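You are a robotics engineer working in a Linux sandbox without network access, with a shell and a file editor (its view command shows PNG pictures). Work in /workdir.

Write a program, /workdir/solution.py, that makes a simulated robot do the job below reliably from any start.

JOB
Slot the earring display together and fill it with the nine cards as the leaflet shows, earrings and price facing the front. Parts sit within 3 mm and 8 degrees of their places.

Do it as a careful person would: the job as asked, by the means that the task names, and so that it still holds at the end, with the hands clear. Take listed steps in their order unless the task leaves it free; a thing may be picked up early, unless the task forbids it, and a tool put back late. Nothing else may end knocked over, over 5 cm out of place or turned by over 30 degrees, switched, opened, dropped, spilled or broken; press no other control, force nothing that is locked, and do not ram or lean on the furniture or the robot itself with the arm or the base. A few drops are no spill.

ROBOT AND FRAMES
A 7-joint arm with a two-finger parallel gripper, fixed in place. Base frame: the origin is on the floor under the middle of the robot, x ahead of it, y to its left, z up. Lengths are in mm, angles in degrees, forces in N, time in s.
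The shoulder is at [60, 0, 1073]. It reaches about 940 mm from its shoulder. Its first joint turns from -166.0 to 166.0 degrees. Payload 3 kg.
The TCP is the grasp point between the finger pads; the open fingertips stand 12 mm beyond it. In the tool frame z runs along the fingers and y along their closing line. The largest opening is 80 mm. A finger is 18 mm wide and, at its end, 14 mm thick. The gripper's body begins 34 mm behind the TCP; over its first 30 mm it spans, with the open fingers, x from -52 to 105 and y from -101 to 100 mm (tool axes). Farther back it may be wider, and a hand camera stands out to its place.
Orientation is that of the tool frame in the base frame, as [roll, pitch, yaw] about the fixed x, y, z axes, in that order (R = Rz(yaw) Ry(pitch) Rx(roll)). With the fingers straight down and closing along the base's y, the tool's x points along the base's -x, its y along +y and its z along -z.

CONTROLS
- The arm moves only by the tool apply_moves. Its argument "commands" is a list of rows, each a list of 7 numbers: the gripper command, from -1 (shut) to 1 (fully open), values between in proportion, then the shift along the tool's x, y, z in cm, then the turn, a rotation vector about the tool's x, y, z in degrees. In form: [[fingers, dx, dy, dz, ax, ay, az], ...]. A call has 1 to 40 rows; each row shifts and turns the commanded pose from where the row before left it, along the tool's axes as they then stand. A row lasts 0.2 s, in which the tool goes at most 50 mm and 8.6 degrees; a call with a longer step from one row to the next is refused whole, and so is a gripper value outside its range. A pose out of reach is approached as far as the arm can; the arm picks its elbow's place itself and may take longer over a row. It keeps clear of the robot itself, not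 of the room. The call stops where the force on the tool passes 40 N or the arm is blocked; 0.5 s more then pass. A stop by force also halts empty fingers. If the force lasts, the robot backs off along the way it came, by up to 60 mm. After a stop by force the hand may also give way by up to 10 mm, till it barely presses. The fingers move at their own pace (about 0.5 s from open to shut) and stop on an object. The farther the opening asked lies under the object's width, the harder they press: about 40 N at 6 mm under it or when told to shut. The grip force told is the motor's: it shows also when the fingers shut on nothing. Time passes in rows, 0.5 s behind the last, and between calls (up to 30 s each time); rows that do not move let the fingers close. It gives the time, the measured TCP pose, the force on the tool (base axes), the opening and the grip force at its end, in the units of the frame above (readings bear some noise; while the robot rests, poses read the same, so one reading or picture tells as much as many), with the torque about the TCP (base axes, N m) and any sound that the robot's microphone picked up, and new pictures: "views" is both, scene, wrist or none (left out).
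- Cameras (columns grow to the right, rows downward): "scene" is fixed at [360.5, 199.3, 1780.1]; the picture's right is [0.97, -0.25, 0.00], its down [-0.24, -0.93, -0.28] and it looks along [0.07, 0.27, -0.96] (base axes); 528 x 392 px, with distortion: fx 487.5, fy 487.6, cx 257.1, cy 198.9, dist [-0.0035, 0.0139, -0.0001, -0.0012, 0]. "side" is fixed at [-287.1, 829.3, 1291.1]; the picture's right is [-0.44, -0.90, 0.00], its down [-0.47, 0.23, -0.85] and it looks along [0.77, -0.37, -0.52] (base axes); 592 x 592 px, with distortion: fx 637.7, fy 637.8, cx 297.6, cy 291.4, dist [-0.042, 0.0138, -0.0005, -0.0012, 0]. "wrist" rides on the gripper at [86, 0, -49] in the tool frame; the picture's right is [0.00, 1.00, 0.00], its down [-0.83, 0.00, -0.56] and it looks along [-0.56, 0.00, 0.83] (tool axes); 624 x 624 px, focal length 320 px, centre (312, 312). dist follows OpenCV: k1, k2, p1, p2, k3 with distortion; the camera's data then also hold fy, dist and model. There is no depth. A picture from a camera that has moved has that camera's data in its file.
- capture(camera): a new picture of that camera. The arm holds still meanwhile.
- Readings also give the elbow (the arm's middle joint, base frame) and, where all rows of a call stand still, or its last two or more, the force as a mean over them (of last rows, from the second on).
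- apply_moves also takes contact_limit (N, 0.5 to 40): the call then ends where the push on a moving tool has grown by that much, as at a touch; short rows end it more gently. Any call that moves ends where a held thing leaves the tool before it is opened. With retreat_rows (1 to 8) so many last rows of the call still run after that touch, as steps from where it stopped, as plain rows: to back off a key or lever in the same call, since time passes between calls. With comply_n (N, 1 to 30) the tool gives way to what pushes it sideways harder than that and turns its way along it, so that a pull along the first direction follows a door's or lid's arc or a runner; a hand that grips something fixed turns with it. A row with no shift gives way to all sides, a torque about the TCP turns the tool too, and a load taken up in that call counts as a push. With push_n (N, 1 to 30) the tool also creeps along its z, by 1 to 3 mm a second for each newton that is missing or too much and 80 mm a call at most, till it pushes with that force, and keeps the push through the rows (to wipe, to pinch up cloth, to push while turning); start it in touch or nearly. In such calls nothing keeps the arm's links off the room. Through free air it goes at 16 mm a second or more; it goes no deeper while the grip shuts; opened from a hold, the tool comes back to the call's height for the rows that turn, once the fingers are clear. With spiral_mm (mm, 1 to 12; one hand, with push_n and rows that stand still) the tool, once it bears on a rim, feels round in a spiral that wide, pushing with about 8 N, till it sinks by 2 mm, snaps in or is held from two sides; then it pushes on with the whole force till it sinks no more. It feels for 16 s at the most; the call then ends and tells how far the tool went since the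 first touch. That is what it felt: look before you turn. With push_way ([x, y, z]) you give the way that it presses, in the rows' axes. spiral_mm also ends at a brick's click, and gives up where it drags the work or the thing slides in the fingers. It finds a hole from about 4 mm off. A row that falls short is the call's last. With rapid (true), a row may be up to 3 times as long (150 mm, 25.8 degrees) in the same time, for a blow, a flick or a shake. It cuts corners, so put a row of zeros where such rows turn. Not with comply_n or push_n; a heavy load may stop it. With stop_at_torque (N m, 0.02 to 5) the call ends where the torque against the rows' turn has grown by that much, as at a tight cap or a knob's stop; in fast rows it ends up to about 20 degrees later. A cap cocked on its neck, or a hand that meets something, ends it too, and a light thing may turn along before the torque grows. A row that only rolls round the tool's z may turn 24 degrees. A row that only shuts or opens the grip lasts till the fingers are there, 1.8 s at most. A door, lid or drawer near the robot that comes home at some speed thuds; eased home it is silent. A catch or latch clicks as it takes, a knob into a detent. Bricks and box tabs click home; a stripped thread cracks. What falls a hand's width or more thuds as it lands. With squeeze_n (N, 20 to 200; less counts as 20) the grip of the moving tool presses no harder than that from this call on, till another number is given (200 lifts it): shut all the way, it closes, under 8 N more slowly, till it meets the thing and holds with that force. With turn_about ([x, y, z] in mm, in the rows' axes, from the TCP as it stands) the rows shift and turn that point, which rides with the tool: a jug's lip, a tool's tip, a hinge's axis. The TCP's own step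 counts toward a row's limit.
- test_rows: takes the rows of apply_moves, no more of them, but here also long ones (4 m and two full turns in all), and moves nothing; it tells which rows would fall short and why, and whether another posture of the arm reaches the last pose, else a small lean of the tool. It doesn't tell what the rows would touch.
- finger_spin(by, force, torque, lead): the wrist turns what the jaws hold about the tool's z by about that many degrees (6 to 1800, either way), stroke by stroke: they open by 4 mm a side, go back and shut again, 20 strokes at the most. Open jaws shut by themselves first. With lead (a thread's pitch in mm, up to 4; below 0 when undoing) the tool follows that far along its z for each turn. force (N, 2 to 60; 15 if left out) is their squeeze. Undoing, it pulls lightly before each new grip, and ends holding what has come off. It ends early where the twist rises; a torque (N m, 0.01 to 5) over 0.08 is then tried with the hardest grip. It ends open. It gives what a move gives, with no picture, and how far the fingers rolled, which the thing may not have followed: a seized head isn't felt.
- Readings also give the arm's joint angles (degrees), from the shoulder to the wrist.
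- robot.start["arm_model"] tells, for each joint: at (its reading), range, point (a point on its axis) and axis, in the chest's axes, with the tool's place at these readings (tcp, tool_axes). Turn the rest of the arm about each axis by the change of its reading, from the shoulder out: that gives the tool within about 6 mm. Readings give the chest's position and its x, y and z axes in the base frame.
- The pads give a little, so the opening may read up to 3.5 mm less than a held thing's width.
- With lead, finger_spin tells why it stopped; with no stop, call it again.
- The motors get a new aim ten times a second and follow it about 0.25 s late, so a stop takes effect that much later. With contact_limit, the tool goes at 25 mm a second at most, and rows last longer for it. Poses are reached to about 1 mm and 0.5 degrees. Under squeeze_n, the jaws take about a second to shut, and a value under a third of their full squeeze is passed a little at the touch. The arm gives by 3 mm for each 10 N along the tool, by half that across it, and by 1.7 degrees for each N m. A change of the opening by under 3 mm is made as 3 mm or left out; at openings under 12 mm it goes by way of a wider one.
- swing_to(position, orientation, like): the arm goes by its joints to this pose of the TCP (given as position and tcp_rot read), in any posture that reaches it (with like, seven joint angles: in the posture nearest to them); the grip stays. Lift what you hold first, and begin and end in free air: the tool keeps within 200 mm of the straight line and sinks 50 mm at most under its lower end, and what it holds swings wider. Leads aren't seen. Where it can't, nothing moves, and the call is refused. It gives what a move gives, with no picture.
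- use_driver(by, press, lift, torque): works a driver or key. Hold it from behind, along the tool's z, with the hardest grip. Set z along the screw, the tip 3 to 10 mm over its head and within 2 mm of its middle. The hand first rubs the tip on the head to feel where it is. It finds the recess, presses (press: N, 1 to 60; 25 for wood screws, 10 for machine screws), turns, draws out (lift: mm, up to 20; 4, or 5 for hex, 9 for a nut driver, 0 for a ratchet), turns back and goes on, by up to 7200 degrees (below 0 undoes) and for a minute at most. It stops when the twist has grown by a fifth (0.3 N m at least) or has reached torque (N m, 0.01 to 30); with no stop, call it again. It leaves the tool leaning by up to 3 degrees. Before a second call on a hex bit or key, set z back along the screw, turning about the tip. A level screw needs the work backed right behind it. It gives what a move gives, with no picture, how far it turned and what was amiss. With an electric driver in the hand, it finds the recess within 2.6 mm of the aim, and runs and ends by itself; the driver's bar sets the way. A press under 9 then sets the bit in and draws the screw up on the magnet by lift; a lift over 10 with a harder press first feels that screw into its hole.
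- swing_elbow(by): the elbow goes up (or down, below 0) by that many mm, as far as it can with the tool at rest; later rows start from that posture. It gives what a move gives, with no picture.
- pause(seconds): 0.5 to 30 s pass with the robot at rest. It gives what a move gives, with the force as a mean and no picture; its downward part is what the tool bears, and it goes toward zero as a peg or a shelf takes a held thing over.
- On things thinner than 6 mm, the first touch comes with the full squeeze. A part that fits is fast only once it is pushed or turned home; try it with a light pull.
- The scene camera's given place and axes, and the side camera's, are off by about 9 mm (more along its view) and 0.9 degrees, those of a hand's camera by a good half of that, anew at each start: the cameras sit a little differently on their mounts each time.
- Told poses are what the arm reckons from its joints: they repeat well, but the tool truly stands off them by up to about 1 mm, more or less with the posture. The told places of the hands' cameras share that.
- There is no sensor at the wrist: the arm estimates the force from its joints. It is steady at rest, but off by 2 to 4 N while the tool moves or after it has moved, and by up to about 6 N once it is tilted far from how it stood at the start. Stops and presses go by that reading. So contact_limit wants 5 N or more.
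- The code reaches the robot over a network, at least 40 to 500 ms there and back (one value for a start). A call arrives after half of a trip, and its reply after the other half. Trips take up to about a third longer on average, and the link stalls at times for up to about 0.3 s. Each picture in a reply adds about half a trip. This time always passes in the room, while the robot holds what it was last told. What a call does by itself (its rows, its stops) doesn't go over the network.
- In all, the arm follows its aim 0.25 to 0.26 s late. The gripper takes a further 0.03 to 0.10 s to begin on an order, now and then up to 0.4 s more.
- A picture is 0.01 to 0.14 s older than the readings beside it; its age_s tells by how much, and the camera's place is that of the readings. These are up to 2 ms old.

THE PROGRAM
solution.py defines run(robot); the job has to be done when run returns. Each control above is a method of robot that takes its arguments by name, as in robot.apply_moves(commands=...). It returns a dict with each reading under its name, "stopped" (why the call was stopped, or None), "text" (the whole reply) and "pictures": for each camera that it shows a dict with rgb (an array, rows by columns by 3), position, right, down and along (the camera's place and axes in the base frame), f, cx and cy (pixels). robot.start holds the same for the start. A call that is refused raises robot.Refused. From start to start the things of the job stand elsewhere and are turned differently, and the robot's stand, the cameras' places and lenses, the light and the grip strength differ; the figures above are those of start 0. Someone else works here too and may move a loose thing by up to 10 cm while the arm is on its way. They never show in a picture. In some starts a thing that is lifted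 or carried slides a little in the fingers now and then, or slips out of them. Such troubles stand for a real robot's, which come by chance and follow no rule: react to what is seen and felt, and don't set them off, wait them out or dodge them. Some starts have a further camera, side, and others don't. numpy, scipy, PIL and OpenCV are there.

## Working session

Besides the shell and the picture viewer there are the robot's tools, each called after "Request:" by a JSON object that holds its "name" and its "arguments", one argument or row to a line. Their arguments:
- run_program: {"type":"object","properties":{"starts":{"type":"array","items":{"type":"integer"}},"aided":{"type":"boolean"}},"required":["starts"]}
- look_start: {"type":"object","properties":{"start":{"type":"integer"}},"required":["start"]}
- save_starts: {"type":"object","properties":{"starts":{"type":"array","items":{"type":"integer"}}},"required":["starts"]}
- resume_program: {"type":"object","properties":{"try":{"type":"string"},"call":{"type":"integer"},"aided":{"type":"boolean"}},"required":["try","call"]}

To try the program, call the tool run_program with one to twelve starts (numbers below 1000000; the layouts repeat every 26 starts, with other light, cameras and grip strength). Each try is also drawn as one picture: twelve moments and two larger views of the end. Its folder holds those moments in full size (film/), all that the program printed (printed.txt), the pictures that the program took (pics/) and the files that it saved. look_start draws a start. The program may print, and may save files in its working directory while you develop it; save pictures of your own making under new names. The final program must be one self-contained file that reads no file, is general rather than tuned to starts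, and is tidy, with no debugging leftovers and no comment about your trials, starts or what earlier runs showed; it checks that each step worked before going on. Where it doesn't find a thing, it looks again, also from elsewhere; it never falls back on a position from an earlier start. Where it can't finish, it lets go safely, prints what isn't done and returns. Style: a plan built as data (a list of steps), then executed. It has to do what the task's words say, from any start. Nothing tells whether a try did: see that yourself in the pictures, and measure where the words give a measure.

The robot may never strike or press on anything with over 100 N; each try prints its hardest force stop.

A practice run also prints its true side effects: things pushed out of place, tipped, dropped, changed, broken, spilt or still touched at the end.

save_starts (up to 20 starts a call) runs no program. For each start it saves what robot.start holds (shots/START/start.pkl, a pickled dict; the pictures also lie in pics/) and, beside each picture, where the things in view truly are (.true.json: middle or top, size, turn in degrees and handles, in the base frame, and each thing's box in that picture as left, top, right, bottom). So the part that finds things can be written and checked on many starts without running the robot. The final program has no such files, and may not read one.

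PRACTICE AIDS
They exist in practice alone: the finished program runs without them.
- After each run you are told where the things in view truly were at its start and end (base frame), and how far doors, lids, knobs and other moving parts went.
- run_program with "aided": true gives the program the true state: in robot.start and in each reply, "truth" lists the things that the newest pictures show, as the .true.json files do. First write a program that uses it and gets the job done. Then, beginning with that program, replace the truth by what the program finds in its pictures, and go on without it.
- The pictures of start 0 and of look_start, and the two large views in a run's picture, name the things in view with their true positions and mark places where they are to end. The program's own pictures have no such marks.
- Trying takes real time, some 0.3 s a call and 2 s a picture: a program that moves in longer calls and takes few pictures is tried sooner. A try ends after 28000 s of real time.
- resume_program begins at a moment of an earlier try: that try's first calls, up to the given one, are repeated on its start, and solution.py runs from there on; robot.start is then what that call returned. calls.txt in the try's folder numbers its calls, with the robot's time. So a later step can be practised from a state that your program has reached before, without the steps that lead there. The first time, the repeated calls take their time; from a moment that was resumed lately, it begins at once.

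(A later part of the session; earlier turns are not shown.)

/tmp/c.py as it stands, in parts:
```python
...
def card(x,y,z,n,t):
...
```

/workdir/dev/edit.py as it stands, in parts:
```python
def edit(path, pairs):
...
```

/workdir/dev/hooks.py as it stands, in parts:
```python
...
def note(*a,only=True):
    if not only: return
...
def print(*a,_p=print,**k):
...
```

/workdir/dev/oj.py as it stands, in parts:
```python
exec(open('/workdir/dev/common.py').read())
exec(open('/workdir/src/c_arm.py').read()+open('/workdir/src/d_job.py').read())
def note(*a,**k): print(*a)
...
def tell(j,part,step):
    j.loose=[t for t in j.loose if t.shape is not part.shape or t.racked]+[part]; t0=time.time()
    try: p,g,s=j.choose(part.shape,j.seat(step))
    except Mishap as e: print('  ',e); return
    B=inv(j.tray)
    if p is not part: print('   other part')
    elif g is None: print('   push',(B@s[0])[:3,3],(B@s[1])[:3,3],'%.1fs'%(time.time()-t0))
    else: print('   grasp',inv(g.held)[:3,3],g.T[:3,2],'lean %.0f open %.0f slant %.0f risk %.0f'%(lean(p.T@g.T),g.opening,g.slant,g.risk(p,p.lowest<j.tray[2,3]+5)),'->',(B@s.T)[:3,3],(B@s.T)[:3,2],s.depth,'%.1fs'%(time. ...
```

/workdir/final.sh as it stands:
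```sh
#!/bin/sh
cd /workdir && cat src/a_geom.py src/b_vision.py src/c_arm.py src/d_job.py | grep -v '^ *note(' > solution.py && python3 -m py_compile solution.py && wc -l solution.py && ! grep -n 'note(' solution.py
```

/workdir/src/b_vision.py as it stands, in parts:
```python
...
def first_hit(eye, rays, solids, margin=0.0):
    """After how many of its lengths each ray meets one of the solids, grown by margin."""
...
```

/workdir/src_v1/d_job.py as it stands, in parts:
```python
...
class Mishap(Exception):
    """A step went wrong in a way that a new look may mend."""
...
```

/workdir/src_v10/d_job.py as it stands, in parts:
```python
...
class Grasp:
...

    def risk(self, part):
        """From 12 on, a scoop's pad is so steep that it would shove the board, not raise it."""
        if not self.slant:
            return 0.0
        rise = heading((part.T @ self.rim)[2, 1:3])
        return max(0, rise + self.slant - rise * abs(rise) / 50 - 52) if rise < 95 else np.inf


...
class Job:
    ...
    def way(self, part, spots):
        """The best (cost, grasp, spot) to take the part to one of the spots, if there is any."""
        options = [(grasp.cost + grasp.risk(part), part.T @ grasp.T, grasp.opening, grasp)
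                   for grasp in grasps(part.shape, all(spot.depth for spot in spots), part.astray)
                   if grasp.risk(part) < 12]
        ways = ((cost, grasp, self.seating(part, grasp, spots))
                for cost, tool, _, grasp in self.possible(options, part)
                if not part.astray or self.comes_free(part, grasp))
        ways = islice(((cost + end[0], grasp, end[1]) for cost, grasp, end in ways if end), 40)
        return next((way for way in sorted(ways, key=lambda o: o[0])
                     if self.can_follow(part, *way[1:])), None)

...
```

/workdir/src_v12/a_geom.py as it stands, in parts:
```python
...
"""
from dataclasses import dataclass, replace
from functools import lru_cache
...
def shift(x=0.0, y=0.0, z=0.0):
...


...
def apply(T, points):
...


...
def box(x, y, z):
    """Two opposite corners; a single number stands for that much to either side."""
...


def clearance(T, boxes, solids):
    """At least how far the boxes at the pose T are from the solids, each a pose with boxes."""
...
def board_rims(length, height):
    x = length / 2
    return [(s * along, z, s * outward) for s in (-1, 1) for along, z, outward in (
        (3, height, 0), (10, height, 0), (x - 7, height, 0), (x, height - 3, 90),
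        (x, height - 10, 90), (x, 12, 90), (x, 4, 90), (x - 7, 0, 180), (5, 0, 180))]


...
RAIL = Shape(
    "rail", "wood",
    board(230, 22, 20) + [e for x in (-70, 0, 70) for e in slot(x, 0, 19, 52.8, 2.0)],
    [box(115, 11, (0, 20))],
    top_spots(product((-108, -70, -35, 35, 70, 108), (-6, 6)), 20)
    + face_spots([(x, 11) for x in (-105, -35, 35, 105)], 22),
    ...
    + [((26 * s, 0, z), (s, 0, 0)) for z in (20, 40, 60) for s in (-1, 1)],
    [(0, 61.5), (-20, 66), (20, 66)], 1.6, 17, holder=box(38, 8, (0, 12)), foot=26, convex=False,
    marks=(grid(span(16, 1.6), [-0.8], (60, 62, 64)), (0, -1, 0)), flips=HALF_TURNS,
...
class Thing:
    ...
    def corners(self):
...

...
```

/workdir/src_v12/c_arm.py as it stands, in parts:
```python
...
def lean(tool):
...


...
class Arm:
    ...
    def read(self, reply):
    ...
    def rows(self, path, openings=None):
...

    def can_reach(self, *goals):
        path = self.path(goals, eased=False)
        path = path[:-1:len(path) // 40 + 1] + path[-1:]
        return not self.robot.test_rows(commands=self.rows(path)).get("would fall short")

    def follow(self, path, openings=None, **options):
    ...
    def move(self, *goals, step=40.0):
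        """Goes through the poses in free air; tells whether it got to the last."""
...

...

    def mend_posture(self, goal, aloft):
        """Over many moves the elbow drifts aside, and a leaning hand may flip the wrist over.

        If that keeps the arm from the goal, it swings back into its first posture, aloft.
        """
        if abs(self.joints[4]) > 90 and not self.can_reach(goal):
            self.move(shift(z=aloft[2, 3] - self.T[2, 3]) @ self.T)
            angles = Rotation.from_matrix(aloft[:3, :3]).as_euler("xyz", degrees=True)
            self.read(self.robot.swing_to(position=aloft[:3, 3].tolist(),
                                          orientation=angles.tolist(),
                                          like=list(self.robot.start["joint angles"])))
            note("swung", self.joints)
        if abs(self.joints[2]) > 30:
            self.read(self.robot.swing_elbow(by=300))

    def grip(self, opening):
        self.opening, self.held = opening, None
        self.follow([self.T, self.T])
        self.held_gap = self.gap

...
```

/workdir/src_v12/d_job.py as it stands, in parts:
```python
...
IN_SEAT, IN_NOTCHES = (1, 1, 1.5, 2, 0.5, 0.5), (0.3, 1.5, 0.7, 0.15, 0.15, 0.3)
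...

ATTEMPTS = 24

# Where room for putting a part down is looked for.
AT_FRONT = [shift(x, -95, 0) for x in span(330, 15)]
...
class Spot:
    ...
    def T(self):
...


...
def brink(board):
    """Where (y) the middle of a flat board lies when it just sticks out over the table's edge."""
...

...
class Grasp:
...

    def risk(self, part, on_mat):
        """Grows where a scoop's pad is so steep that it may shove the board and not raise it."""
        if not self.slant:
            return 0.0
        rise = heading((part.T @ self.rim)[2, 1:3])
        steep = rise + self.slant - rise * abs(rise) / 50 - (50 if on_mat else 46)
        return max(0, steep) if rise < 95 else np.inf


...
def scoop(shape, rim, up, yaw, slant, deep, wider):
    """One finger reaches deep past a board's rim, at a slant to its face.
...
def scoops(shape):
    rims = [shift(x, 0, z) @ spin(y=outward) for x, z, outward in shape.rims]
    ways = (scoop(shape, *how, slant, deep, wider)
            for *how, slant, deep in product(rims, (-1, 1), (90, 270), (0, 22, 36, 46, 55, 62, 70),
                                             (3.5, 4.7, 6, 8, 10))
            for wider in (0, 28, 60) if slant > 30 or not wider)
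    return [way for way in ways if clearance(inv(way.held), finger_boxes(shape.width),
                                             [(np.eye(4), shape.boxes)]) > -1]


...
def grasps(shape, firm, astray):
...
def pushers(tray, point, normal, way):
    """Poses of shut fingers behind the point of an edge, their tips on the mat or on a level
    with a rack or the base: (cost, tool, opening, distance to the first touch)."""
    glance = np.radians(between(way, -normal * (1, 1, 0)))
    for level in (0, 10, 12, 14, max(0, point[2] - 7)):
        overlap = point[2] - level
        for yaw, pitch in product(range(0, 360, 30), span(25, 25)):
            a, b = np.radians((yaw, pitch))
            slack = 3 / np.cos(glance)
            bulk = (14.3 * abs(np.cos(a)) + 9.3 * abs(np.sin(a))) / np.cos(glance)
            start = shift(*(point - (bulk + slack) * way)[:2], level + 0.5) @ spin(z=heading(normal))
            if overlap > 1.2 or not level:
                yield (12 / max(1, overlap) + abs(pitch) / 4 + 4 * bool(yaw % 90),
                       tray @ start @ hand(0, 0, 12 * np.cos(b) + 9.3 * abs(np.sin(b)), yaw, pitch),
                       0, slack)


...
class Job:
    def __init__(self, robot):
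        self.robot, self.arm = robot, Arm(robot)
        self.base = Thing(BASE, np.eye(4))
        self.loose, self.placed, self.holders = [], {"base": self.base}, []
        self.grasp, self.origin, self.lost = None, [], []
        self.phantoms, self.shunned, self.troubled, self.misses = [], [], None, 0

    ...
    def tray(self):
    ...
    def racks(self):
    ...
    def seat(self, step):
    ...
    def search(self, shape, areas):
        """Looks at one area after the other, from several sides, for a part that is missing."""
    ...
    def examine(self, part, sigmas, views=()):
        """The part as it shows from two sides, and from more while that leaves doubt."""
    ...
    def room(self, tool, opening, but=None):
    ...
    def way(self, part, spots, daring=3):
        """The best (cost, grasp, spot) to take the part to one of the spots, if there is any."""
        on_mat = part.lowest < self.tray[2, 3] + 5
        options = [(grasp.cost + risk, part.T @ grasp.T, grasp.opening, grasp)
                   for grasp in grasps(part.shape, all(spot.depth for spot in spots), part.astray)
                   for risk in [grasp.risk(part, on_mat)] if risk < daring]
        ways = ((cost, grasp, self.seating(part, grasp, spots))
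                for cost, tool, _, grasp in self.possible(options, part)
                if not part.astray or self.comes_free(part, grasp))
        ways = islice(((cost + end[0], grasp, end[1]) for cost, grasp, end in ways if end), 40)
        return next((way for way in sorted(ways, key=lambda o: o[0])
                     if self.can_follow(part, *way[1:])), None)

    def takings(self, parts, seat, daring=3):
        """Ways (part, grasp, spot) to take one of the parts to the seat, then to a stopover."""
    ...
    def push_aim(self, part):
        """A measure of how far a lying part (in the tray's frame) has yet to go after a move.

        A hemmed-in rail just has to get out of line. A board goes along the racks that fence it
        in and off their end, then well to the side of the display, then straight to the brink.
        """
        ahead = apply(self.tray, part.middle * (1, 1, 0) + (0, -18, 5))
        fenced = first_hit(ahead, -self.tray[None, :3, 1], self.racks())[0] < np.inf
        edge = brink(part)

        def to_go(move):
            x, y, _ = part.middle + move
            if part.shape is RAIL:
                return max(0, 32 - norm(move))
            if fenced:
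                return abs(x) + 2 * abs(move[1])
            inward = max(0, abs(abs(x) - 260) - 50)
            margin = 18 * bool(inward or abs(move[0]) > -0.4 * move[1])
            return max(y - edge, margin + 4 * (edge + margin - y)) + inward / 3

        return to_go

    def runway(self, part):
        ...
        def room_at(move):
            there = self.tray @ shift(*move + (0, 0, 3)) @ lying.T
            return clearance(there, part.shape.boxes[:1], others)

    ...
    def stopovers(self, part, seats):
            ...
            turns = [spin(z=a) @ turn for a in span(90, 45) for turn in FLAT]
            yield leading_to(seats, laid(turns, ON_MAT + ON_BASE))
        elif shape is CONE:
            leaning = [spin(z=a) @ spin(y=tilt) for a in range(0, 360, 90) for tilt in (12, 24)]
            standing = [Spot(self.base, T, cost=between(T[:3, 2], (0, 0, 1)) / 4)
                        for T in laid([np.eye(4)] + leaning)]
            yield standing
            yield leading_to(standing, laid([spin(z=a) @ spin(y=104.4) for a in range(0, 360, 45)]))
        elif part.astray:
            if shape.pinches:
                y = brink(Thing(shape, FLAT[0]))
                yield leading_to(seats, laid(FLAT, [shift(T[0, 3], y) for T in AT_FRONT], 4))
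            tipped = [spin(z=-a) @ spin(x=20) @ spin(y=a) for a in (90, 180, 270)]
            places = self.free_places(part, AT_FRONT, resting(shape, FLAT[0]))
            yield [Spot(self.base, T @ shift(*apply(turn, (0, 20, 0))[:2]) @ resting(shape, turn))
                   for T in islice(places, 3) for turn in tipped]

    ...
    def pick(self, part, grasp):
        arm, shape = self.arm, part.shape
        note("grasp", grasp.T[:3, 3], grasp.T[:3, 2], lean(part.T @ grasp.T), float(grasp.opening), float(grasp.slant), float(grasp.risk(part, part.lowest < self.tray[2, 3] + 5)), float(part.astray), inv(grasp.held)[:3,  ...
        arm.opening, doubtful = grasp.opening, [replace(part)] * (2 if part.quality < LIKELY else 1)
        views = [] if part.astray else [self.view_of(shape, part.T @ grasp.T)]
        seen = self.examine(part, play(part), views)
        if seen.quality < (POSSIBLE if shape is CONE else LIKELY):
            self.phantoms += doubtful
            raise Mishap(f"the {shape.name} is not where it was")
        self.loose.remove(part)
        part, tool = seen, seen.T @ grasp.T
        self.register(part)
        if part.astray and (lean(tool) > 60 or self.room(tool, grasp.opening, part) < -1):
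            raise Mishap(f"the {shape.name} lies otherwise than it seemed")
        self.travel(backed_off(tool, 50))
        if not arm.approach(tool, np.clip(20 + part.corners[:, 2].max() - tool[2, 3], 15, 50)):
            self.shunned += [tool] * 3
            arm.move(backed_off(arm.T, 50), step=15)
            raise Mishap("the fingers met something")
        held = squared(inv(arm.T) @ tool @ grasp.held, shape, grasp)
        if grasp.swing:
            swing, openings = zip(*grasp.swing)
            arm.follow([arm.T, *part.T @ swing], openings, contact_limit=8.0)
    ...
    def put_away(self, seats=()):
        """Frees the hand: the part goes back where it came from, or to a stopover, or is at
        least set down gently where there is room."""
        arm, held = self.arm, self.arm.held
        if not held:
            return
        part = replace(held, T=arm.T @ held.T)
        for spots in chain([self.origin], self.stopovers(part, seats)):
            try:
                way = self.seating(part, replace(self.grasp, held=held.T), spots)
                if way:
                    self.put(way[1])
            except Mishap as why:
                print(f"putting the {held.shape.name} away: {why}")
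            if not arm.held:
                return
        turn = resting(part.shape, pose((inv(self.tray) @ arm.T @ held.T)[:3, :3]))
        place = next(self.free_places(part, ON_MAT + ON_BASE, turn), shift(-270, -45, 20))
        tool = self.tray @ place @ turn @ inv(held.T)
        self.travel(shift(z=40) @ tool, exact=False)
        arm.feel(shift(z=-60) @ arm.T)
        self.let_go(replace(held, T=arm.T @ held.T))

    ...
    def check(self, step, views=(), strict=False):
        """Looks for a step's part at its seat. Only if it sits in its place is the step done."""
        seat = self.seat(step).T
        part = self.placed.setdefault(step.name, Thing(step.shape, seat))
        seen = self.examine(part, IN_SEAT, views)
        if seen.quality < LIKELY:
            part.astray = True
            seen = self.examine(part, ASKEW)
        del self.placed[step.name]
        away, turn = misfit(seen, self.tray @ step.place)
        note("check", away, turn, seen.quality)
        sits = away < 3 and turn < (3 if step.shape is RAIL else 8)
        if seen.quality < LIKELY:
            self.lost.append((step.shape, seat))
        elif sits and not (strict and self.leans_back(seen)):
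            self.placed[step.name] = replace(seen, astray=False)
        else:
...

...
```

```bash
cd /workdir && cat > /tmp/ed.py <<'E'
exec(open('dev/edit.py').read())
edit('src/a_geom.py',[
('''        (3, height, 0), (10, height, 0), (x - 7, height, 0), (x, height - 3, 90),
        (x, height - 10, 90), (x, 12, 90), (x, 4, 90), (x - 7, 0, 180), (5, 0, 180))]''',
'''        (3, height, 0), (10, height, 0), (x - 7, height, 0), (x, height - 3, 90),
        (x, height - 10, 90), (x, height / 2 + 6, 90), (x, height / 2 - 6, 90), (x, 12, 90),
        (x, 4, 90), (x - 7, 0, 180), (5, 0, 180))]'''),
('''box(38, 8, (0, 12)), foot=26''','''box(38, 8, (0, 12)), foot=26'''),
])
edit('src/d_job.py',[
('def risk(self, part, on_mat):','def risk(self, part):'),
('- (50 if on_mat else 46)','- 50'),
(('    ways = (scoop(shape, *how, slant, deep, wider)','    return [way for way in ways if clearance(inv(way.held)'),
'''    slants = [(0, 0), (22, 0), *product((36, 41, 46, 50, 55, 62), (0, 28, 45, 65))]
    ways = (scoop(shape, *how, slant, deep, wider) for *how, deep, (slant, wider)
            in product(rims, (-1, 1), (90, 270), (3.5, 4.7, 6, 9), slants))
'''),
('''        on_mat = part.lowest < self.tray[2, 3] + 5
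''',''),
('grasp.risk(part, on_mat)','grasp.risk(part)'),
('grasp.risk(part, part.lowest < self.tray[2, 3] + 5)','grasp.risk(part)'),
('for level in (0, 10, 12, 14, max(0, point[2] - 7)):','for level in (0, 10, 12, 14, max(0, point[2] - 7)):'),
(('        A hemmed-in rail just has to get out of line.','            inward = max(0, abs(abs(x)'),
'''        A hemmed-in rail just has to get out of line. A board that racks fence in has to stick
        out over one of them. Else it goes well to the side of the display, then to the brink.
        """
        ahead = apply(self.tray, part.middle * (1, 1, 0) + (0, -18, 5))
        fenced = first_hit(ahead, -self.tray[None, :3, 1], self.racks())[0] < np.inf
        faces = [apply(inv(self.tray) @ T, boxes[0])[:, 1].min() for T, boxes in self.racks()]
        front, edge = part.corners[:, 1].min(), brink(part)

        def to_go(move):
            x, y, _ = part.middle + move
            if part.shape is RAIL:
                return max(0, 32 - norm(move))
            if fenced:
                return 2 * min(abs(front + move[1] + OVERHANG - face) for face in faces)
'''),
('ATTEMPTS = 24\n','ATTEMPTS = 24\nOVERHANG = 17\n'),
('return clearance(there, part.shape.boxes[:1], others)','return clearance(there, part.shape.boxes, others)'),
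('''        self.grasp, self.origin, self.lost = None, [], []
''','''        self.grasp, self.origin, self.lost, self.strayed = None, [], [], set()
'''),
('''        if part.astray and (lean(tool) > 60 or self.room(tool, grasp.opening, part) < -1):
            raise Mishap(f"the {shape.name} lies otherwise than it seemed")
''','''        if part.astray:
            self.strayed.add(shape)
            if lean(tool) > 60 or self.room(tool, grasp.opening, part) < -1:
                raise Mishap(f"the {shape.name} lies otherwise than it seemed")
'''),
('''        """Looks for a step's part at its seat. Only if it sits in its place is the step done."""
''','''        """Looks for a step's part at its seat. Only if it sits in its place is the step done.

        Once one of a kind has been astray, its marks have to show that it is the right way round.
        """
'''),
('''        seen = self.examine(part, IN_SEAT, views)
''','''        part.astray = step.shape in self.strayed
        seen = self.examine(part, IN_SEAT, views)
'''),
('''            except Mishap as why:
                print(f"{step.name}: {why}")''','''            except (Mishap, self.robot.Refused) as why:
                print(f"{step.name}: {why}")'''),
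])
E
python3 /tmp/ed.py; sed -i 's/g.risk(p,p.lowest<j.tray\[2,3\]+5)/g.risk(p)/' dev/oj.py; grep -n "risk(" dev/*.py | head; grep -n -i "refus" -A3 runs/062_start62/printed.txt | head; tail -3 runs/062_start62/printed.txt; tail -5 runs/062_start62/calls.txt; tail -5 runs/062_start62/log.txt
```

```text
dev/oj.py:21:    else: print('   grasp',inv(g.held)[:3,3],g.T[:3,2],'lean %.0f open %.0f slant %.0f risk %.0f'%(lean(p.T@g.T),g.opening,g.slant,g.risk(p)),'->',(B@s.T)[:3,3],(B@s.T)[:3,2],s.depth,'%.1fs'%(time.time()-t0))
Stopped: it found no way there; nothing moved
Not done: black card of the top row
1164 2241.3 s apply_moves
1165 2242.3 s apply_moves
1166 2243.2 s apply_moves
1167 2245.0 s swing_elbow
1168 2249.4 s apply_moves
[s264 c1106] in (0.0 -2.4) (-0.1 -2.2 6.2)
[s264 c1109] home 0 0.65 (1.3 -2.5 4.8)
[s264 c1113] home 1.30 2.12 (1.9 -1.5 4.6)
[s264 c1117] home -1.30 0.73 (1.4 -1.3 4.6)
[s264 c1121] home 2.60 3.62 (4.9 -1.7 2.8)
```

```bash
cd /workdir && tail -2 runs/062_start62/replies.txt | cut -c1-700; grep -h "swung" runs/0[56]*/log.txt | head -20; grep -c "swing_to" runs/0[56]*/calls.txt | grep -v ':0'; tail -40 runs/062_start62/log.txt | cut -c1-150
```

```text
c1124 t: 2245.0 | position: [694.2, 81.8, 852.7] | tcp_rot: [-179.6, -0.2, 133.8] | wrist_force: [0.3, -0.1, -1.1] | ft_torque: [-0.21, -0.1, 0.31] | finger_gap: 17.4 | grasp_force: 0.0 | joint angles: [-157.1, -33.6, 163.4, 106.4, 13.4, 42.3, 45.0] | elbow: [290.8, 72.1, 1292.1] | out of reach, approached as far as the arm can: row 1 | chest position: [0.1, -0.1, 1073.1] | chest axes: [[1.0, -0.0001, 0.0], [0.0001, 1.0, 0.0001], [0.0, -0.0001, 1.0]] | stops so far: 1, the hardest at 40 N
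c1125 t: 2249.4 | position: [358.0, 262.3, 1057.4] | tcp_rot: [-179.8, 10.1, -135.8] | wrist_force: [1.1, 0.2, -0.2] | ft_torque: [-0.13, -0.12, 0.28] | finger_gap: 17.4 | grasp_force: 0.0 | joint angles: [-102.5, 37.6, 144.6, 153.0, -27.5, 51.7, 18.0] | elbow: [76.2, -146.0, 1363.8] | joints allow a turn about the tool's z of: [110.0, -250.0] | chest position: [0.1, 0.0, 1073.1] | chest axes: [[1.0, 0.0, 0.0], [0.0, 1.0, 0.0], [0.0, 0.0, 1.0]] | stops so far: 1, the hardest at 40 N
[s227 c706] swung (33.8 -10.1 25.0 133.7 2.4 45.7 12.6)
[s323 c1013] swung (23.7 -12.8 23.2 136.7 6.8 45.1 -2.6)
runs/055_start7/calls.txt:1
runs/056_start1/calls.txt:1
runs/056_start8/calls.txt:1
[s248 c959] check 8.37 7.17 0.26
[s252 c971] search (-310.5 -153.4) 4 (-313.3 -133.0 36.1) 0.05
[s252 c971] stray (-291.3 -115.6 0.6) 0.95
[s255 c980] look (-287.9 -79.2 0.6) (-0.0 -0.0 -0.4) 0.97
[s255 c980] lies (-290.8 -115.1 0.6) (-0.0 -0.0 -1.0) (-0.1 -1.0 0.0) 0.97
[s255 c980] slide (-293.0 -61.5 12.5) (-292.5 -72.5 12.5) (-0.0 0.0 -85.5)
[s255 c987] slid (0.2 -0.8 -0.4) (2.7 4.7 0.7)
[s256 c992] track (0.1 0.3 0.0) (0.0 0.0 -0.1) 1.00
[s259 c1001] look (-288.0 -88.2 0.3) (-0.1 -0.0 -0.0) 0.97
[s259 c1001] lies (-290.8 -124.1 0.3) (-0.0 0.0 -1.0) (-0.1 -1.0 -0.0) 0.97
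[s259 c1001] grasp (10.0 -10.9 65.7) (0.0 0.8 -0.6) 35.09 26.03 55.00 2.92 1.00 (10.0 0.0 79.6)
[s262 c1010] look (-287.9 -88.2 0.4) (0.4 0.0 0.2) 0.99
[s262 c1016] swing (-1.7 0.3 0.3) (-0.6 -0.1 -1.7)
[s262 c1017] grip 0.20 (-1.0 -54.3 -27.5) (-0.6 0.0 -0.6)
[s263 c1019] in hand (-0.2 1.1 -0.4) (0.3 0.4 0.4) 0.96 0.96
[s264 c1023] in hand (-0.1 -0.4 -0.0) (0.4 0.0 0.2) 0.95 0.95
[s264 c1023] track (-0.0 0.0 0.0) (0.0 0.0 0.0) 0.00
[s264 c1029] in (0.0 6.3) (1.2 7.6 11.3)
[s264 c1033] in (0.0 0.0) (-0.1 0.0 5.9)
[s264 c1036] home 0 0.75 (5.7 0.1 8.1)
[s264 c1040] home 1.30 2.45 (2.7 -0.3 6.9)
[s264 c1044] home -1.30 -0.23 (0.2 1.0 7.2)
[s264 c1048] home 2.60 4.15 (4.2 0.3 6.0)
[s264 c1052] home -2.60 -1.87 (-0.7 0.1 6.6)
[s264 c1056] home 4 5.12 (5.3 0.5 5.1)
[s264 c1060] home -4 -3.49 (-1.8 0.3 6.7)
[s264 c1065] in (0.0 -1.2) (-0.5 -1.1 5.8)
[s264 c1068] home 0 1.47 (1.2 -0.6 5.3)
[s264 c1072] home 1.30 2.97 (3.2 -0.0 4.6)
[s264 c1076] home -1.30 -0.01 (0.1 -0.8 5.4)
[s264 c1080] home 2.60 3.25 (3.7 -1.3 4.0)
[s264 c1084] home -2.60 -0.35 (-1.0 -0.2 5.3)
[s264 c1088] home 4 5.22 (5.8 -1.0 3.0)
[s264 c1092] home -4 -3.05 (-2.6 -1.3 6.2)
[s264 c1102] in (0.0 1.2) (-0.4 1.9 9.4)
[s264 c1106] in (0.0 -2.4) (-0.1 -2.2 6.2)
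[s264 c1109] home 0 0.65 (1.3 -2.5 4.8)
[s264 c1113] home 1.30 2.12 (1.9 -1.5 4.6)
[s264 c1117] home -1.30 0.73 (1.4 -1.3 4.6)
[s264 c1121] home 2.60 3.62 (4.9 -1.7 2.8)
```

```bash
cd /workdir && cat > /tmp/j.py <<'E'
import re,sys,glob
for f in sorted(glob.glob('/workdir/runs/0[56]*/replies.txt')):
    J=[(l.split()[0],[float(x) for x in m.group(1).split(',')]) for l in open(f) for m in [re.search(r'joint angles: \[([^\]]*)\]',l)] if m]
    if not J: continue
    mx=max(abs(j[2]) for _,j in J); m5=max(abs(j[4]) for _,j in J)
    if mx>70 or m5>100: print(f.split('/')[-2],len(J),'j3 max',mx,'j5 max',m5,'n(j3>90)',sum(abs(j[2])>90 for _,j in J))
f='/workdir/runs/062_start62/replies.txt'
J=[(l.split()[0],[float(x) for x in m.group(1).split(',')],re.search(r'position: (\[[^\]]*\])',l).group(1),re.search(r'tcp_rot: (\[[^\]]*\])',l).group(1)) for l in open(f) for m in [re.search(r'joint angles: \[([^\]]*)\]',l)] if m]
i=next(k for k,j in enumerate(J) if abs(j[1][2])>90)
for j in J[i-8:i+8]: print(*j)
E
python3 /tmp/j.py
```

```text
050_start4 1431 j3 max 62.7 j5 max 157.8 n(j3>90) 0
052_start7 1101 j3 max 66.3 j5 max 164.9 n(j3>90) 0
055_start7 11 j3 max 24.4 j5 max 123.4 n(j3>90) 0
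056_start1 1920 j3 max 95.5 j5 max 163.6 n(j3>90) 4
056_start2 687 j3 max 56.9 j5 max 115.7 n(j3>90) 0
056_start6 1027 j3 max 103.1 j5 max 86.1 n(j3>90) 3
056_start8 984 j3 max 105.1 j5 max 163.4 n(j3>90) 4
061_start60 251 j3 max 55.5 j5 max 139.0 n(j3>90) 0
062_start62 861 j3 max 163.4 j5 max 122.9 n(j3>90) 387
062_start64 586 j3 max 54.7 j5 max 131.2 n(j3>90) 0
062_start67 1138 j3 max 59.9 j5 max 124.7 n(j3>90) 0
062_start76 1052 j3 max 64.5 j5 max 151.0 n(j3>90) 0
c646 [8.5, 31.1, 12.5, 110.5, 27.0, 56.3, -23.6] [572.0, 265.3, 849.6] [149.8, -10.1, -152.2]
c648 [4.2, 13.0, 11.4, 142.0, 25.3, 37.8, -50.9] [469.3, 149.4, 833.3] [159.7, 0.3, -135.4]
c650 [4.5, 16.6, 11.6, 141.9, 25.5, 33.8, -51.5] [469.0, 149.0, 809.7] [160.5, 0.3, -135.4]
c651 [4.9, 16.5, 11.3, 141.9, 24.8, 33.8, -50.7] [469.0, 149.1, 809.8] [160.9, -0.1, -135.4]
c652 [4.5, 13.9, 10.8, 141.6, 23.8, 36.8, -50.0] [473.8, 145.1, 828.7] [160.9, -0.1, -135.4]
c653 [11.5, -2.4, 11.1, 145.4, 1.3, 36.8, -22.6] [480.0, 174.6, 928.5] [179.8, 0.3, -135.9]
c655 [18.2, 26.9, 12.0, 104.9, -12.9, 78.6, -8.5] [539.5, 236.2, 905.2] [-179.9, -30.1, -135.2]
c657 [-2.9, 4.5, 17.2, 136.3, 15.6, 48.1, -131.1] [510.4, 144.7, 922.6] [179.9, 14.9, -45.8]
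c659 [-60.8, -31.3, 94.2, 139.8, 24.8, 45.7, 89.4] [468.8, 218.8, 922.7] [-179.8, 14.5, 104.7]
c661 [-73.0, -6.7, 105.0, 140.6, -11.0, 42.8, 115.6] [468.9, 218.7, 922.5] [-179.8, 14.7, 104.7]
c662 [-109.7, -11.6, 132.4, 144.0, 17.9, 29.1, -37.1] [495.5, 162.0, 868.1] [180.0, 0.2, -135.4]
c664 [-109.7, -11.6, 132.4, 144.0, 17.9, 29.1, -37.1] [495.4, 162.0, 868.1] [-179.9, 0.2, -135.4]
c665 [-118.0, -10.3, 140.2, 144.0, 13.7, 28.6, -93.6] [496.3, 162.1, 867.3] [-179.9, -0.1, -75.8]
c667 [-118.0, -10.3, 140.2, 144.0, 13.7, 28.7, -93.6] [496.2, 162.0, 867.3] [-180.0, -0.1, -75.8]
c668 [-96.1, -17.2, 119.9, 142.8, 28.9, 31.9, 15.0] [496.9, 161.3, 867.1] [-179.9, -0.1, 164.7]
c670 [-96.1, -17.2, 119.9, 142.8, 28.9, 31.9, 14.9] [496.8, 161.4, 867.1] [-179.9, -0.1, 164.8]
```

```bash
cd /workdir && cat > solution.py <<'E'
import numpy as np
def run(robot):
    j0=list(robot.start["joint angles"]); print(j0, robot.start['position'])
    def sw(p,o,like,tag):
        try:
            r=robot.swing_to(position=p,orientation=o,like=like); print(tag,'ok',r['joint angles'],r['position'],r['stopped']); return True
        except robot.Refused as e: print(tag,'refused',e); return False
    P,O=[358.0, 262.3, 1057.4],[-179.8, 10.1, -135.8]
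    for p,o,like in [([468.8,218.8,1057],[-179.8,14.5,104.7],[-60.8,-31.3,94.2,139.8,24.8,45.7,89.4]),([495.5,162,1057],[180,0,-135],[-109.7,-11.6,132.4,144,17.9,29.1,-37.1]),([694,82,1057],[180,0,133.8],[-157,-33.6,163.4,106.4,13.4,42.3,45]),(P,O,[-102.5,37.6,144.6,153,-27.5,51.7,18])]:
        sw([530,160,1100],[180,0,180],j0,'mid')
        if not sw([530,160,1100],[180,0,180],[-100,0,115,125,0,50,20],'flip'): continue
        if not sw(p,o,like,'to'): continue
        if not sw(P,O,j0,'mend'):
            sw(p,o,j0,'in place') or sw([p[0],p[1],1200],o,j0,'higher')
E

```

```text
(no output)
```

Request:
{"name": "run_program", "arguments": {
  "starts": [62]
}}

```text
start 62: the program ran to its end; ended at 56 s after 16 calls; force stops 0; side effects: none; picture: runs/066_start62/film.png
truly, at the start (base frame, mm): stepped side middle [289.0, 578.0, 805.0], turned -135.0 degrees; stepped side middle [320.0, 610.0, 805.0], turned -135.0 degrees; slotted rail middle [192.0, 477.0, 769.0], turned -44.0 degrees; pink display card middle [582.0, 201.0, 795.0], turned -45.0 degrees; teal display card middle [636.0, 148.0, 795.0], turned -45.0 degrees; black display card middle [689.0, 95.0, 795.0], turned -45.0 degrees; slotted rail middle [223.0, 509.0, 769.0], turned -46.0 degrees; teal display card middle [671.0, 183.0, 795.0], turned -45.0 degrees; black display card middle [725.0, 130.0, 795.0], turned -45.0 degrees; pink display card middle [618.0, 237.0, 795.0], turned -45.0 degrees; slotted rail middle [255.0, 541.0, 769.0], turned -45.0 degrees; black display card middle [760.0, 165.0, 795.0], turned -45.0 degrees; pink display card middle [653.0, 272.0, 795.0], turned -45.0 degrees; teal display card middle [707.0, 219.0, 795.0], turned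 -45.0 degrees; price plaque middle [603.0, 115.0, 776.0], turned -45.0 degrees; ring cone middle [817.0, 87.0, 763.0], turned -129.0 degrees
truly, at the end (base frame, mm): stepped side middle [289.0, 578.0, 805.0], turned -135.0 degrees; stepped side middle [320.0, 610.0, 805.0], turned -135.0 degrees; slotted rail middle [192.0, 477.0, 769.0], turned -44.0 degrees; pink display card middle [582.0, 201.0, 795.0], turned -45.0 degrees; teal display card middle [636.0, 148.0, 795.0], turned -45.0 degrees; black display card middle [689.0, 95.0, 795.0], turned -45.0 degrees; slotted rail middle [223.0, 509.0, 769.0], turned -46.0 degrees; teal display card middle [671.0, 183.0, 795.0], turned -45.0 degrees; black display card middle [725.0, 130.0, 795.0], turned -45.0 degrees; pink display card middle [618.0, 237.0, 795.0], turned -45.0 degrees; slotted rail middle [255.0, 541.0, 769.0], turned -45.0 degrees; black display card middle [760.0, 165.0, 795.0], turned -45.0 degrees; pink display card middle [653.0, 272.0, 795.0], turned -45.0 degrees; teal display card middle [707.0, 219.0, 795.0], turned -45.0 degrees; price plaque middle [603.0, 115.0, 776.0], turned -45.0 degrees; ring cone middle [817.0, 87.0, 763.0], turned -129.0 degrees
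[1.6, -28.0, 0.5, 151.9, 0.4, 56.1, 1.8] [437.1, 14.0, 1038.1]
mid ok [20.6, -10.0, -1.7, 125.6, -0.3, 64.4, 19.0] [530.0, 160.2, 1100.1] None
flip ok [-89.2, 26.2, 115.6, 124.6, -25.2, 69.1, 38.3] [530.3, 160.0, 1099.8] None
to ok [-53.6, -55.1, 73.0, 130.1, 38.6, 75.0, 73.1] [468.8, 219.2, 1057.1] None
mend ok [20.8, -32.9, 20.2, 153.7, 15.6, 48.5, -14.6] [357.7, 262.5, 1057.3] None
mid ok [20.6, -10.0, -1.8, 125.6, 0.0, 64.4, 18.8] [530.0, 159.7, 1099.8] None
flip ok [-88.8, 25.8, 115.2, 124.3, -24.9, 69.5, 38.0] [530.5, 160.0, 1099.9] None
to ok [-116.4, 17.8, 138.9, 135.3, -13.3, 59.0, -14.1] [495.0, 162.2, 1057.1] None
mend ok [21.1, -32.9, 20.0, 153.8, 15.1, 48.3, -14.4] [358.1, 262.3, 1057.6] None
mid ok [19.6, -9.9, -0.8, 125.5, -0.1, 64.3, 18.8] [530.9, 159.5, 1099.9] None
flip ok [-88.6, 26.6, 115.2, 124.4, -25.5, 69.6, 38.6] [529.5, 160.0, 1100.6] None
to ok [-145.7, -18.7, 149.5, 98.7, 10.2, 65.4, 47.0] [693.7, 81.5, 1056.9] None
mend ok [20.9, -33.0, 20.2, 153.9, 15.7, 48.0, -15.0] [358.5, 262.2, 1057.1] None
mid ok [19.7, -10.0, -0.7, 125.5, -0.3, 64.7, 19.2] [529.3, 161.3, 1100.9] None
flip ok [-88.9, 26.3, 115.4, 124.5, -25.3, 69.6, 38.4] [529.4, 159.7, 1100.0] None
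to ok [-99.0, 39.2, 141.6, 152.8, -30.4, 52.9, 20.3] [357.0, 262.6, 1057.7] None
mend ok [21.1, -33.0, 20.1, 153.9, 15.4, 48.1, -14.4] [357.4, 263.0, 1057.4] None
```

```bash
cd /workdir && tail -9 runs/062_start62/calls.txt; tail -8 runs/062_start62/replies.txt | cut -c1-330; grep -n "no way" runs/*/printed.txt | head; cat runs/062_start62/said.txt | tail
```

```text
1160 2235.0 s apply_moves
1161 2236.2 s apply_moves
1162 2237.3 s apply_moves
1163 2239.3 s apply_moves
1164 2241.3 s apply_moves
1165 2242.3 s apply_moves
1166 2243.2 s apply_moves
1167 2245.0 s swing_elbow
1168 2249.4 s apply_moves
c1118 t: 2236.2 | position: [700.2, 75.3, 845.7] | tcp_rot: [-179.6, -9.1, 134.2] | wrist_force: [-0.1, 1.7, -0.4] | ft_torque: [-0.03, -0.07, 0.05] | finger_gap: 0.2 | grasp_force: 38.8 | joint angles: [-130.5, -53.7, 125.2, 96.4, 54.2, 66.8, 20.8] | elbow: [295.0, 171.1, 1221.9] | joints allow a turn about the tool's z of: [10
c1119 t: 2237.3 | position: [703.5, 72.2, 844.9] | tcp_rot: [-179.4, -9.5, 133.6] | wrist_force: [-0.4, 1.8, 0.6] | ft_torque: [-0.22, -0.12, 0.24] | finger_gap: 0.2 | grasp_force: 39.1 | joint angles: [-131.5, -54.3, 125.4, 95.2, 54.2, 67.6, 21.3] | elbow: [299.0, 169.1, 1219.1] | joints allow a turn about the tool's z of: [100
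c1120 t: 2239.3 | position: [694.5, 80.9, 844.4] | tcp_rot: [-179.7, -0.2, 133.9] | wrist_force: [0.9, 0.7, -0.3] | ft_torque: [-0.23, -0.14, 0.14] | finger_gap: 0.2 | grasp_force: 39.1 | joint angles: [-123.0, -53.9, 122.2, 102.8, 54.7, 56.9, 22.0] | elbow: [272.0, 198.2, 1223.9] | joints allow a turn about the tool's z of: [10
c1121 t: 2241.3 | position: [695.6, 80.8, 840.5] | tcp_rot: [-179.9, -0.2, 133.8] | wrist_force: [0.8, -0.5, 0.9] | ft_torque: [-0.16, -0.38, 0.21] | finger_gap: 0.2 | grasp_force: 39.0 | joint angles: [-123.3, -54.4, 122.5, 102.5, 55.3, 56.7, 21.8] | elbow: [273.0, 197.9, 1221.0] | joints allow a turn about the tool's z of: [10
c1122 t: 2242.3 | position: [694.5, 81.9, 840.3] | tcp_rot: [-179.9, -0.2, 133.8] | wrist_force: [-0.5, 0.2, -0.8] | mean force: [-0.08, -0.08, -0.24] | ft_torque: [-0.18, -0.19, 0.21] | finger_gap: 17.4 | grasp_force: 0.0 | joint angles: [-123.1, -54.3, 122.4, 102.8, 55.4, 56.6, 21.8] | elbow: [272.2, 199.0, 1220.8] | joints al
c1123 t: 2243.2 | position: [694.5, 82.5, 852.8] | tcp_rot: [-179.9, -0.2, 133.8] | wrist_force: [-0.2, 0.0, -2.6] | ft_torque: [-0.31, -0.21, 0.07] | finger_gap: 17.4 | grasp_force: 0.1 | joint angles: [-122.3, -53.3, 121.3, 103.0, 54.5, 57.5, 22.2] | elbow: [269.1, 197.9, 1227.0] | joints allow a turn about the tool's z of: [1
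c1124 t: 2245.0 | position: [694.2, 81.8, 852.7] | tcp_rot: [-179.6, -0.2, 133.8] | wrist_force: [0.3, -0.1, -1.1] | ft_torque: [-0.21, -0.1, 0.31] | finger_gap: 17.4 | grasp_force: 0.0 | joint angles: [-157.1, -33.6, 163.4, 106.4, 13.4, 42.3, 45.0] | elbow: [290.8, 72.1, 1292.1] | out of reach, approached as far as the arm can:
c1125 t: 2249.4 | position: [358.0, 262.3, 1057.4] | tcp_rot: [-179.8, 10.1, -135.8] | wrist_force: [1.1, 0.2, -0.2] | ft_torque: [-0.13, -0.12, 0.28] | finger_gap: 17.4 | grasp_force: 0.0 | joint angles: [-102.5, 37.6, 144.6, 153.0, -27.5, 51.7, 18.0] | elbow: [76.2, -146.0, 1363.8] | joints allow a turn about the tool's z of: 
runs/031_start0/printed.txt:1:0 sl74 d5 touch0 at[158. -54.   8.] n[ 0.2 -0.   1. ] no way
runs/031_start0/printed.txt:2:1 sl74 d5 touch4 at[158. -54.   9.] n[ 0.2 -0.   1. ] no way
runs/031_start0/printed.txt:3:2 sl74 d5 touch0 at[158. -54.   9.] n[ 0.2 -0.   1. ] no way
runs/031_start0/printed.txt:4:3 sl74 d5 touch4 at[158. -54.   9.] n[ 0.2 -0.   1. ] no way
runs/031_start0/printed.txt:5:4 sl74 d7 touch0 at[158. -54.   9.] n[ 0.2 -0.   1. ] no way
runs/031_start0/printed.txt:6:5 sl74 d7 touch4 at[158. -54.   9.] n[ 0.2 -0.   1. ] no way
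runs/031_start0/printed.txt:7:6 sl74 d7 touch0 at[158. -54.   9.] n[ 0.2 -0.   1. ] no way
runs/031_start0/printed.txt:8:7 sl74 d7 touch4 at[158. -54.   8.] n[0.2 0.  1. ] no way
runs/031_start0/printed.txt:9:8 sl74 d5 touch0 at[158. -54.   8.] n[0.2 0.  1. ] no way
runs/031_start0/printed.txt:10:9 sl74 d5 touch4 at[158. -54.   9.] n[0.2 0.  1. ] no way
black card of the middle row: the black card slipped out of the fingers
pink card of the top row: the pink card slipped out of the fingers
teal card of the top row: the teal card slipped out of the fingers
black card of the top row: the fingers missed the black card
```

```bash
cd /workdir && cat > /tmp/ed.py <<'E'
exec(open('dev/edit.py').read())
edit('src/a_geom.py',[
('from dataclasses import','from contextlib import suppress\nfrom dataclasses import'),
])
edit('src/c_arm.py',[
('''        return not self.robot.test_rows(commands=self.rows(path)).get("would fall short")
''','''        with suppress(self.robot.Refused):
            return not self.robot.test_rows(commands=self.rows(path)).get("would fall short")
        return False
'''),
(('    def mend_posture(','    def grip('),'''    def mend_posture(self, goal, aloft):
        """Over many moves the elbow drifts aside, and the shoulder or the wrist may flip over.

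        If that may keep the arm from the goal, it swings back into its first posture, aloft.
        """
        if abs(self.joints[2]) > 90 or abs(self.joints[4]) > 90 and not self.can_reach(goal):
            self.move(shift(z=aloft[2, 3] - self.T[2, 3]) @ self.T)
            angles = Rotation.from_matrix(aloft[:3, :3]).as_euler("xyz", degrees=True)
            with suppress(self.robot.Refused):
                self.read(self.robot.swing_to(position=aloft[:3, 3].tolist(),
                                              orientation=angles.tolist(),
                                              like=list(self.robot.start["joint angles"])))
            note("swung", self.joints)
        if abs(self.joints[2]) > 30:
            with suppress(self.robot.Refused):
                self.read(self.robot.swing_elbow(by=300))

''')])
E
python3 /tmp/ed.py; cat > /tmp/d.py <<'E'
__name__='x'
exec(open('/tmp/c.py').read())
t0=time.time(); print(len(grasps(sh,True,True)),time.time()-t0); t0=time.time(); grasps(sh,False,True); print(time.time()-t0)
for c in [(199,8,15,(0,1,10),(0,-10,.7)),(302,-8,15.3,(0,0,10),(0,-10,0)),(320,9,15,(0,1,10),(-2,-10,.7)),(200,58,15,(0,1,10),(0,-10,.7)),(275,58,15,(0,1,10),(0,-10,.7)),(293,43,15.3,(0,0,10),(0,-10,0)),(345,27,14.7,(0,-1,10),(-1,-10,-.7)),(222,26,15,(0,-1,10),(7,-8,-.7)),(260,20,12.9,(0,0,10),(10,0,0)),(260,70,12.9,(0,0,10),(10,1,0)),(260,80,12.9,(0,0,10),(0,-10,0)),(280,-30,13,(0,0,10),(0,-10,-.3))]:
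    print(c); p=card(*c); tell(j,p,st)
E
python3 /tmp/d.py
```

```text
8850 6.103318452835083
6.453179836273193
(199, 8, 15, (0, 1, 10), (0, -10, 0.7))
   grasp [ 3.  -0.  79.3] [-0.  -0.7 -0.7] lean 40 open 80 slant 46 risk 0 -> [-69.4  53.1  95.7] [0. 0. 1.] 10 2.2s
(302, -8, 15.3, (0, 0, 10), (0, -10, 0))
   grasp [33.4 -0.  62. ] [-0.6 -0.8 -0. ] lean 40 open 80 slant 50 risk 0 -> [-333.8  -59.    24.7] [ 0. -1. -0.] 0.0 7.9s
(320, 9, 15, (0, 1, 10), (-2, -10, 0.7))
   grasp [ 3.  -0.  79.3] [-0.  -0.7 -0.7] lean 40 open 80 slant 46 risk 0 -> [-69.4  53.1  95.7] [0. 0. 1.] 10 1.8s
(200, 58, 15, (0, 1, 10), (0, -10, 0.7))
   grasp [-10.   -0.   80.6] [-0.  -0.7 -0.7] lean 40 open 61 slant 46 risk 0 -> [-69.4  53.1  95.7] [0. 0. 1.] 10 2.1s
(275, 58, 15, (0, 1, 10), (0, -10, 0.7))
   push [269.2   9.8  12.5] [269.8  14.8  12.5] 14.2s
(293, 43, 15.3, (0, 0, 10), (0, -10, 0))
   push [299.4 -10.3  26.5] [297.9   2.6  26.5] 16.1s
(345, 27, 14.7, (0, -1, 10), (-1, -10, -0.7))
   push [344.   75.5  26.5] [344.3  62.5  26.5] 16.6s
(222, 26, 15, (0, -1, 10), (7, -8, -0.7))
   grasp [19.  -0.  -7.3] [-0.  -0.7  0.7] lean 40 open 80 slant 46 risk 0 -> [ 165.  -101.5   67.9] [-0.  -0.3 -0.9] 0.0 4.7s
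(260, 20, 12.9, (0, 0, 10), (10, 0, 0))
   push [260.  -23.3  24.5] [260.    1.7  24.5] 19.5s
(260, 70, 12.9, (0, 0, 10), (10, 1, 0))
   push [256.2 108.1  24.5] [258.1  89.2  24.5] 15.4s
(260, 80, 12.9, (0, 0, 10), (0, -10, 0))
   push [254.2 128.3  19.2] [256.5 109.4  19.2] 16.4s
(280, -30, 13, (0, 0, 10), (0, -10, -0.3))
   push [236.7 -27.   19.3] [308.6 -39.6  19.3] 20.0s
```

```bash
cd /workdir && cat > /tmp/ed.py <<'E'
exec(open('dev/edit.py').read())
edit('src/d_job.py',[
('''                return 2 * min(abs(front + move[1] + OVERHANG - face) for face in faces)
''','''                return 2 * min(abs(front + move[1] + OVERHANG - y) for y in faces) + abs(move[0]) / 2
''')])
E
python3 /tmp/ed.py; cat > /tmp/d.py <<'E'
__name__='x'
exec(open('/tmp/c.py').read())
for T,b in j.racks(): print(apply(inv(j.tray)@T,b[0]).ravel(),end=' | ')
print(j.tray[:3,3])
for c in [(275,56,15,(0,1,10),(0,-10,.7)),(350,56,15,(0,1,10),(0,-10,.7)),(200,20,12.8,(0,0,10),(0,-10,0)),(275,20,12.8,(0,0,10),(1,-10,0)),(350,20,12.8,(0,0,10),(0,-10,0)),(200,70,12.8,(0,0,10),(0,-10,0)),(275,70,12.8,(0,0,10),(1,-10,0)),(350,70,12.8,(0,0,10),(0,10,0))]:
    print(c); p=card(*c); tell(j,p,st)
E
python3 /tmp/d.py
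```

```text
[-336.9   41.5    0.3 -212.9   61.1   10.3] | [-337.4   83.6    0.2 -213.5  103.9   10.2] | [214.8 -65.3  -0.  334.8 -49.3  10. ] | [160.9 -15.5   0.2 237.    0.2  12.2] | [236.6 -16.   -0.2 312.7  -0.4  11.8] | [311.8 -17.6   0.7 387.8  -1.7  12.7] | [161.6  34.7   0.  237.6  50.5  12. ] | [236.5  34.   -0.  312.6  49.4  12. ] | [312.4  33.2  -0.1 388.5  48.7  11.9] | [312.9  83.9   0.1 389.   99.4  12.1] | [161.9  84.3   0.2 238.  100.   12.2] | [236.8  83.8   0.1 312.9  99.3  12.1] | [482.6 456.3 758.3]
(275, 56, 15, (0, 1, 10), (0, -10, 0.7))
   push [269.2 104.3  24.5] [270.   97.3  24.5] 28.6s
(350, 56, 15, (0, 1, 10), (0, -10, 0.7))
   grasp [10.   0.  80.6] [-0.  -0.7 -0.7] lean 40 open 61 slant 46 risk 0 -> [-69.4  53.1  95.7] [0. 0. 1.] 10 2.1s
(200, 20, 12.8, (0, 0, 10), (0, -10, 0))
   push [229.1  68.3  19.1] [225.2  61.9  19.1] 21.7s
(275, 20, 12.8, (0, 0, 10), (1, -10, 0))
   push [276.   68.6  19.1] [275.8  61.6  19.1] 16.8s
(350, 20, 12.8, (0, 0, 10), (0, -10, 0))
   push [344.2  68.3  19.1] [345.3  59.3  19.1] 14.4s
(200, 70, 12.8, (0, 0, 10), (0, -10, 0))
   push [194.2 118.3  19.1] [195.  111.3  19.1] 17.2s
(275, 70, 12.8, (0, 0, 10), (1, -10, 0))
   push [276.  118.6  19.1] [275.8 111.6  19.1] 13.7s
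(350, 70, 12.8, (0, 0, 10), (0, 10, 0))
   push [344.2 118.3  21.9] [345.5 107.4  21.9] 12.5s
```

```bash
cd /workdir && cat > /tmp/d.py <<'E'
__name__='x'
exec(open('/tmp/c.py').read())
seat=j.seat(st)
for base in (-16,34):
  for oh in (8,10,12,14,16,18,20,23):
    r=[]
    for x,tilt in ((275,.7),(275,0),(200,.7)):
        p=card(x,base-oh+36,15,(0,tilt/.7,10),(0,-10,tilt)); j.loose=[p]
        w=j.way(p,[seat],13)
        r.append('-' if not w else 's%d o%d risk%.0f'%(w[1].slant,w[1].opening,w[1].risk(p)))
    print(base,oh,r,flush=True)
E
python3 /tmp/d.py
```

```text
-16 8 ['s46 o80 risk0', 's50 o80 risk0', 's46 o80 risk0']
-16 10 ['s46 o61 risk0', 's50 o61 risk0', 's46 o80 risk0']
-16 12 ['s46 o61 risk0', 's50 o61 risk0', 's46 o80 risk0']
-16 14 ['s46 o61 risk0', 's50 o61 risk0', 's46 o80 risk0']
-16 16 ['s46 o61 risk0', 's50 o61 risk0', 's46 o80 risk0']
-16 18 ['s50 o49 risk4', 's62 o23 risk12', 's46 o80 risk0']
-16 20 ['-', '-', 's46 o80 risk0']
-16 23 ['-', '-', 's46 o80 risk0']
34 8 ['s50 o80 risk4', 's55 o80 risk5', 's50 o49 risk4']
34 10 ['s50 o80 risk4', 's55 o80 risk5', 's50 o49 risk4']
34 12 ['s50 o80 risk4', 's62 o23 risk12', 's55 o65 risk9']
34 14 ['s50 o80 risk4', 's62 o23 risk12', 's55 o65 risk9']
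34 16 ['s55 o20 risk9', 's62 o23 risk12', 's50 o80 risk4']
34 18 ['s55 o24 risk9', 's62 o23 risk12', 's55 o24 risk9']
34 20 ['-', '-', '-']
34 23 ['-', '-', '-']
```

```bash
cd /workdir && cat > /tmp/ed.py <<'E'
exec(open('dev/edit.py').read())
edit('src/d_job.py',[
('OVERHANG = 17','OVERHANG = 13'),
('/ 50 - 50\n','/ 50 - 51.5\n'),
('''                return 2 * min(abs(front + move[1] + OVERHANG - y) for y in faces) + abs(move[0]) / 2
''','''                off = min(abs(front + move[1] + OVERHANG - face) for face in faces)
                return 2 * max(0, off - 2) + abs(move[0]) / 2
''')])
E
python3 /tmp/ed.py; cat > /tmp/d.py <<'E'
__name__='x'
exec(open('/tmp/c.py').read())
seat=j.seat(st)
for c in [(200,17,12.8,(0,0,10),(0,-10,0)),(275,17,12.8,(0,0,10),(1,-10,0)),(350,17,12.8,(0,0,10),(0,-10,0)),(200,67,12.8,(0,0,10),(0,-10,0)),(275,67,12.8,(0,0,10),(1,-10,0)),(350,67,12.8,(0,0,10),(0,10,0)),(275,17,12.8,(0,0,10),(10,0,0)),(275,67,12.8,(0,0,10),(10,0,0))]:
    p=card(*c); j.loose=[p]; t0=time.time()
    w=next(j.takings([p],seat,13),None)
    print(c[:3],c[4],w and (inv(w[1].held)[:3,3],'s%d o%d risk%.0f'%(w[1].slant,w[1].opening,w[1].risk(p)),w[2].depth),'%.0fs'%(time.time()-t0),flush=True)
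E
python3 /tmp/d.py
```

```text
(200, 17, 12.8) (0, -10, 0) (array([ 3. , -0. , 81.1]), 's62 o21 risk10', 10) 10s
(275, 17, 12.8) (1, -10, 0) (array([-10. ,  -0. ,  81.1]), 's62 o21 risk10', 10) 4s
(350, 17, 12.8) (0, -10, 0) (array([-35.1,  -0. ,  42. ]), 's62 o66 risk10', 0.0) 19s
(200, 67, 12.8) (0, -10, 0) (array([ 3. , -0. , 81.1]), 's62 o49 risk10', 10) 4s
(275, 67, 12.8) (1, -10, 0) (array([-10. ,  -0. ,  81.1]), 's62 o49 risk10', 10) 4s
(350, 67, 12.8) (0, 10, 0) (array([35.1,  0. , 30. ]), 's62 o66 risk10', 0.0) 10s
(275, 17, 12.8) (10, 0, 0) (array([-3. ,  0. , 81.1]), 's62 o21 risk10', 10) 4s
(275, 67, 12.8) (10, 0, 0) (array([-3. ,  0. , 81.1]), 's62 o49 risk10', 10) 3s
```

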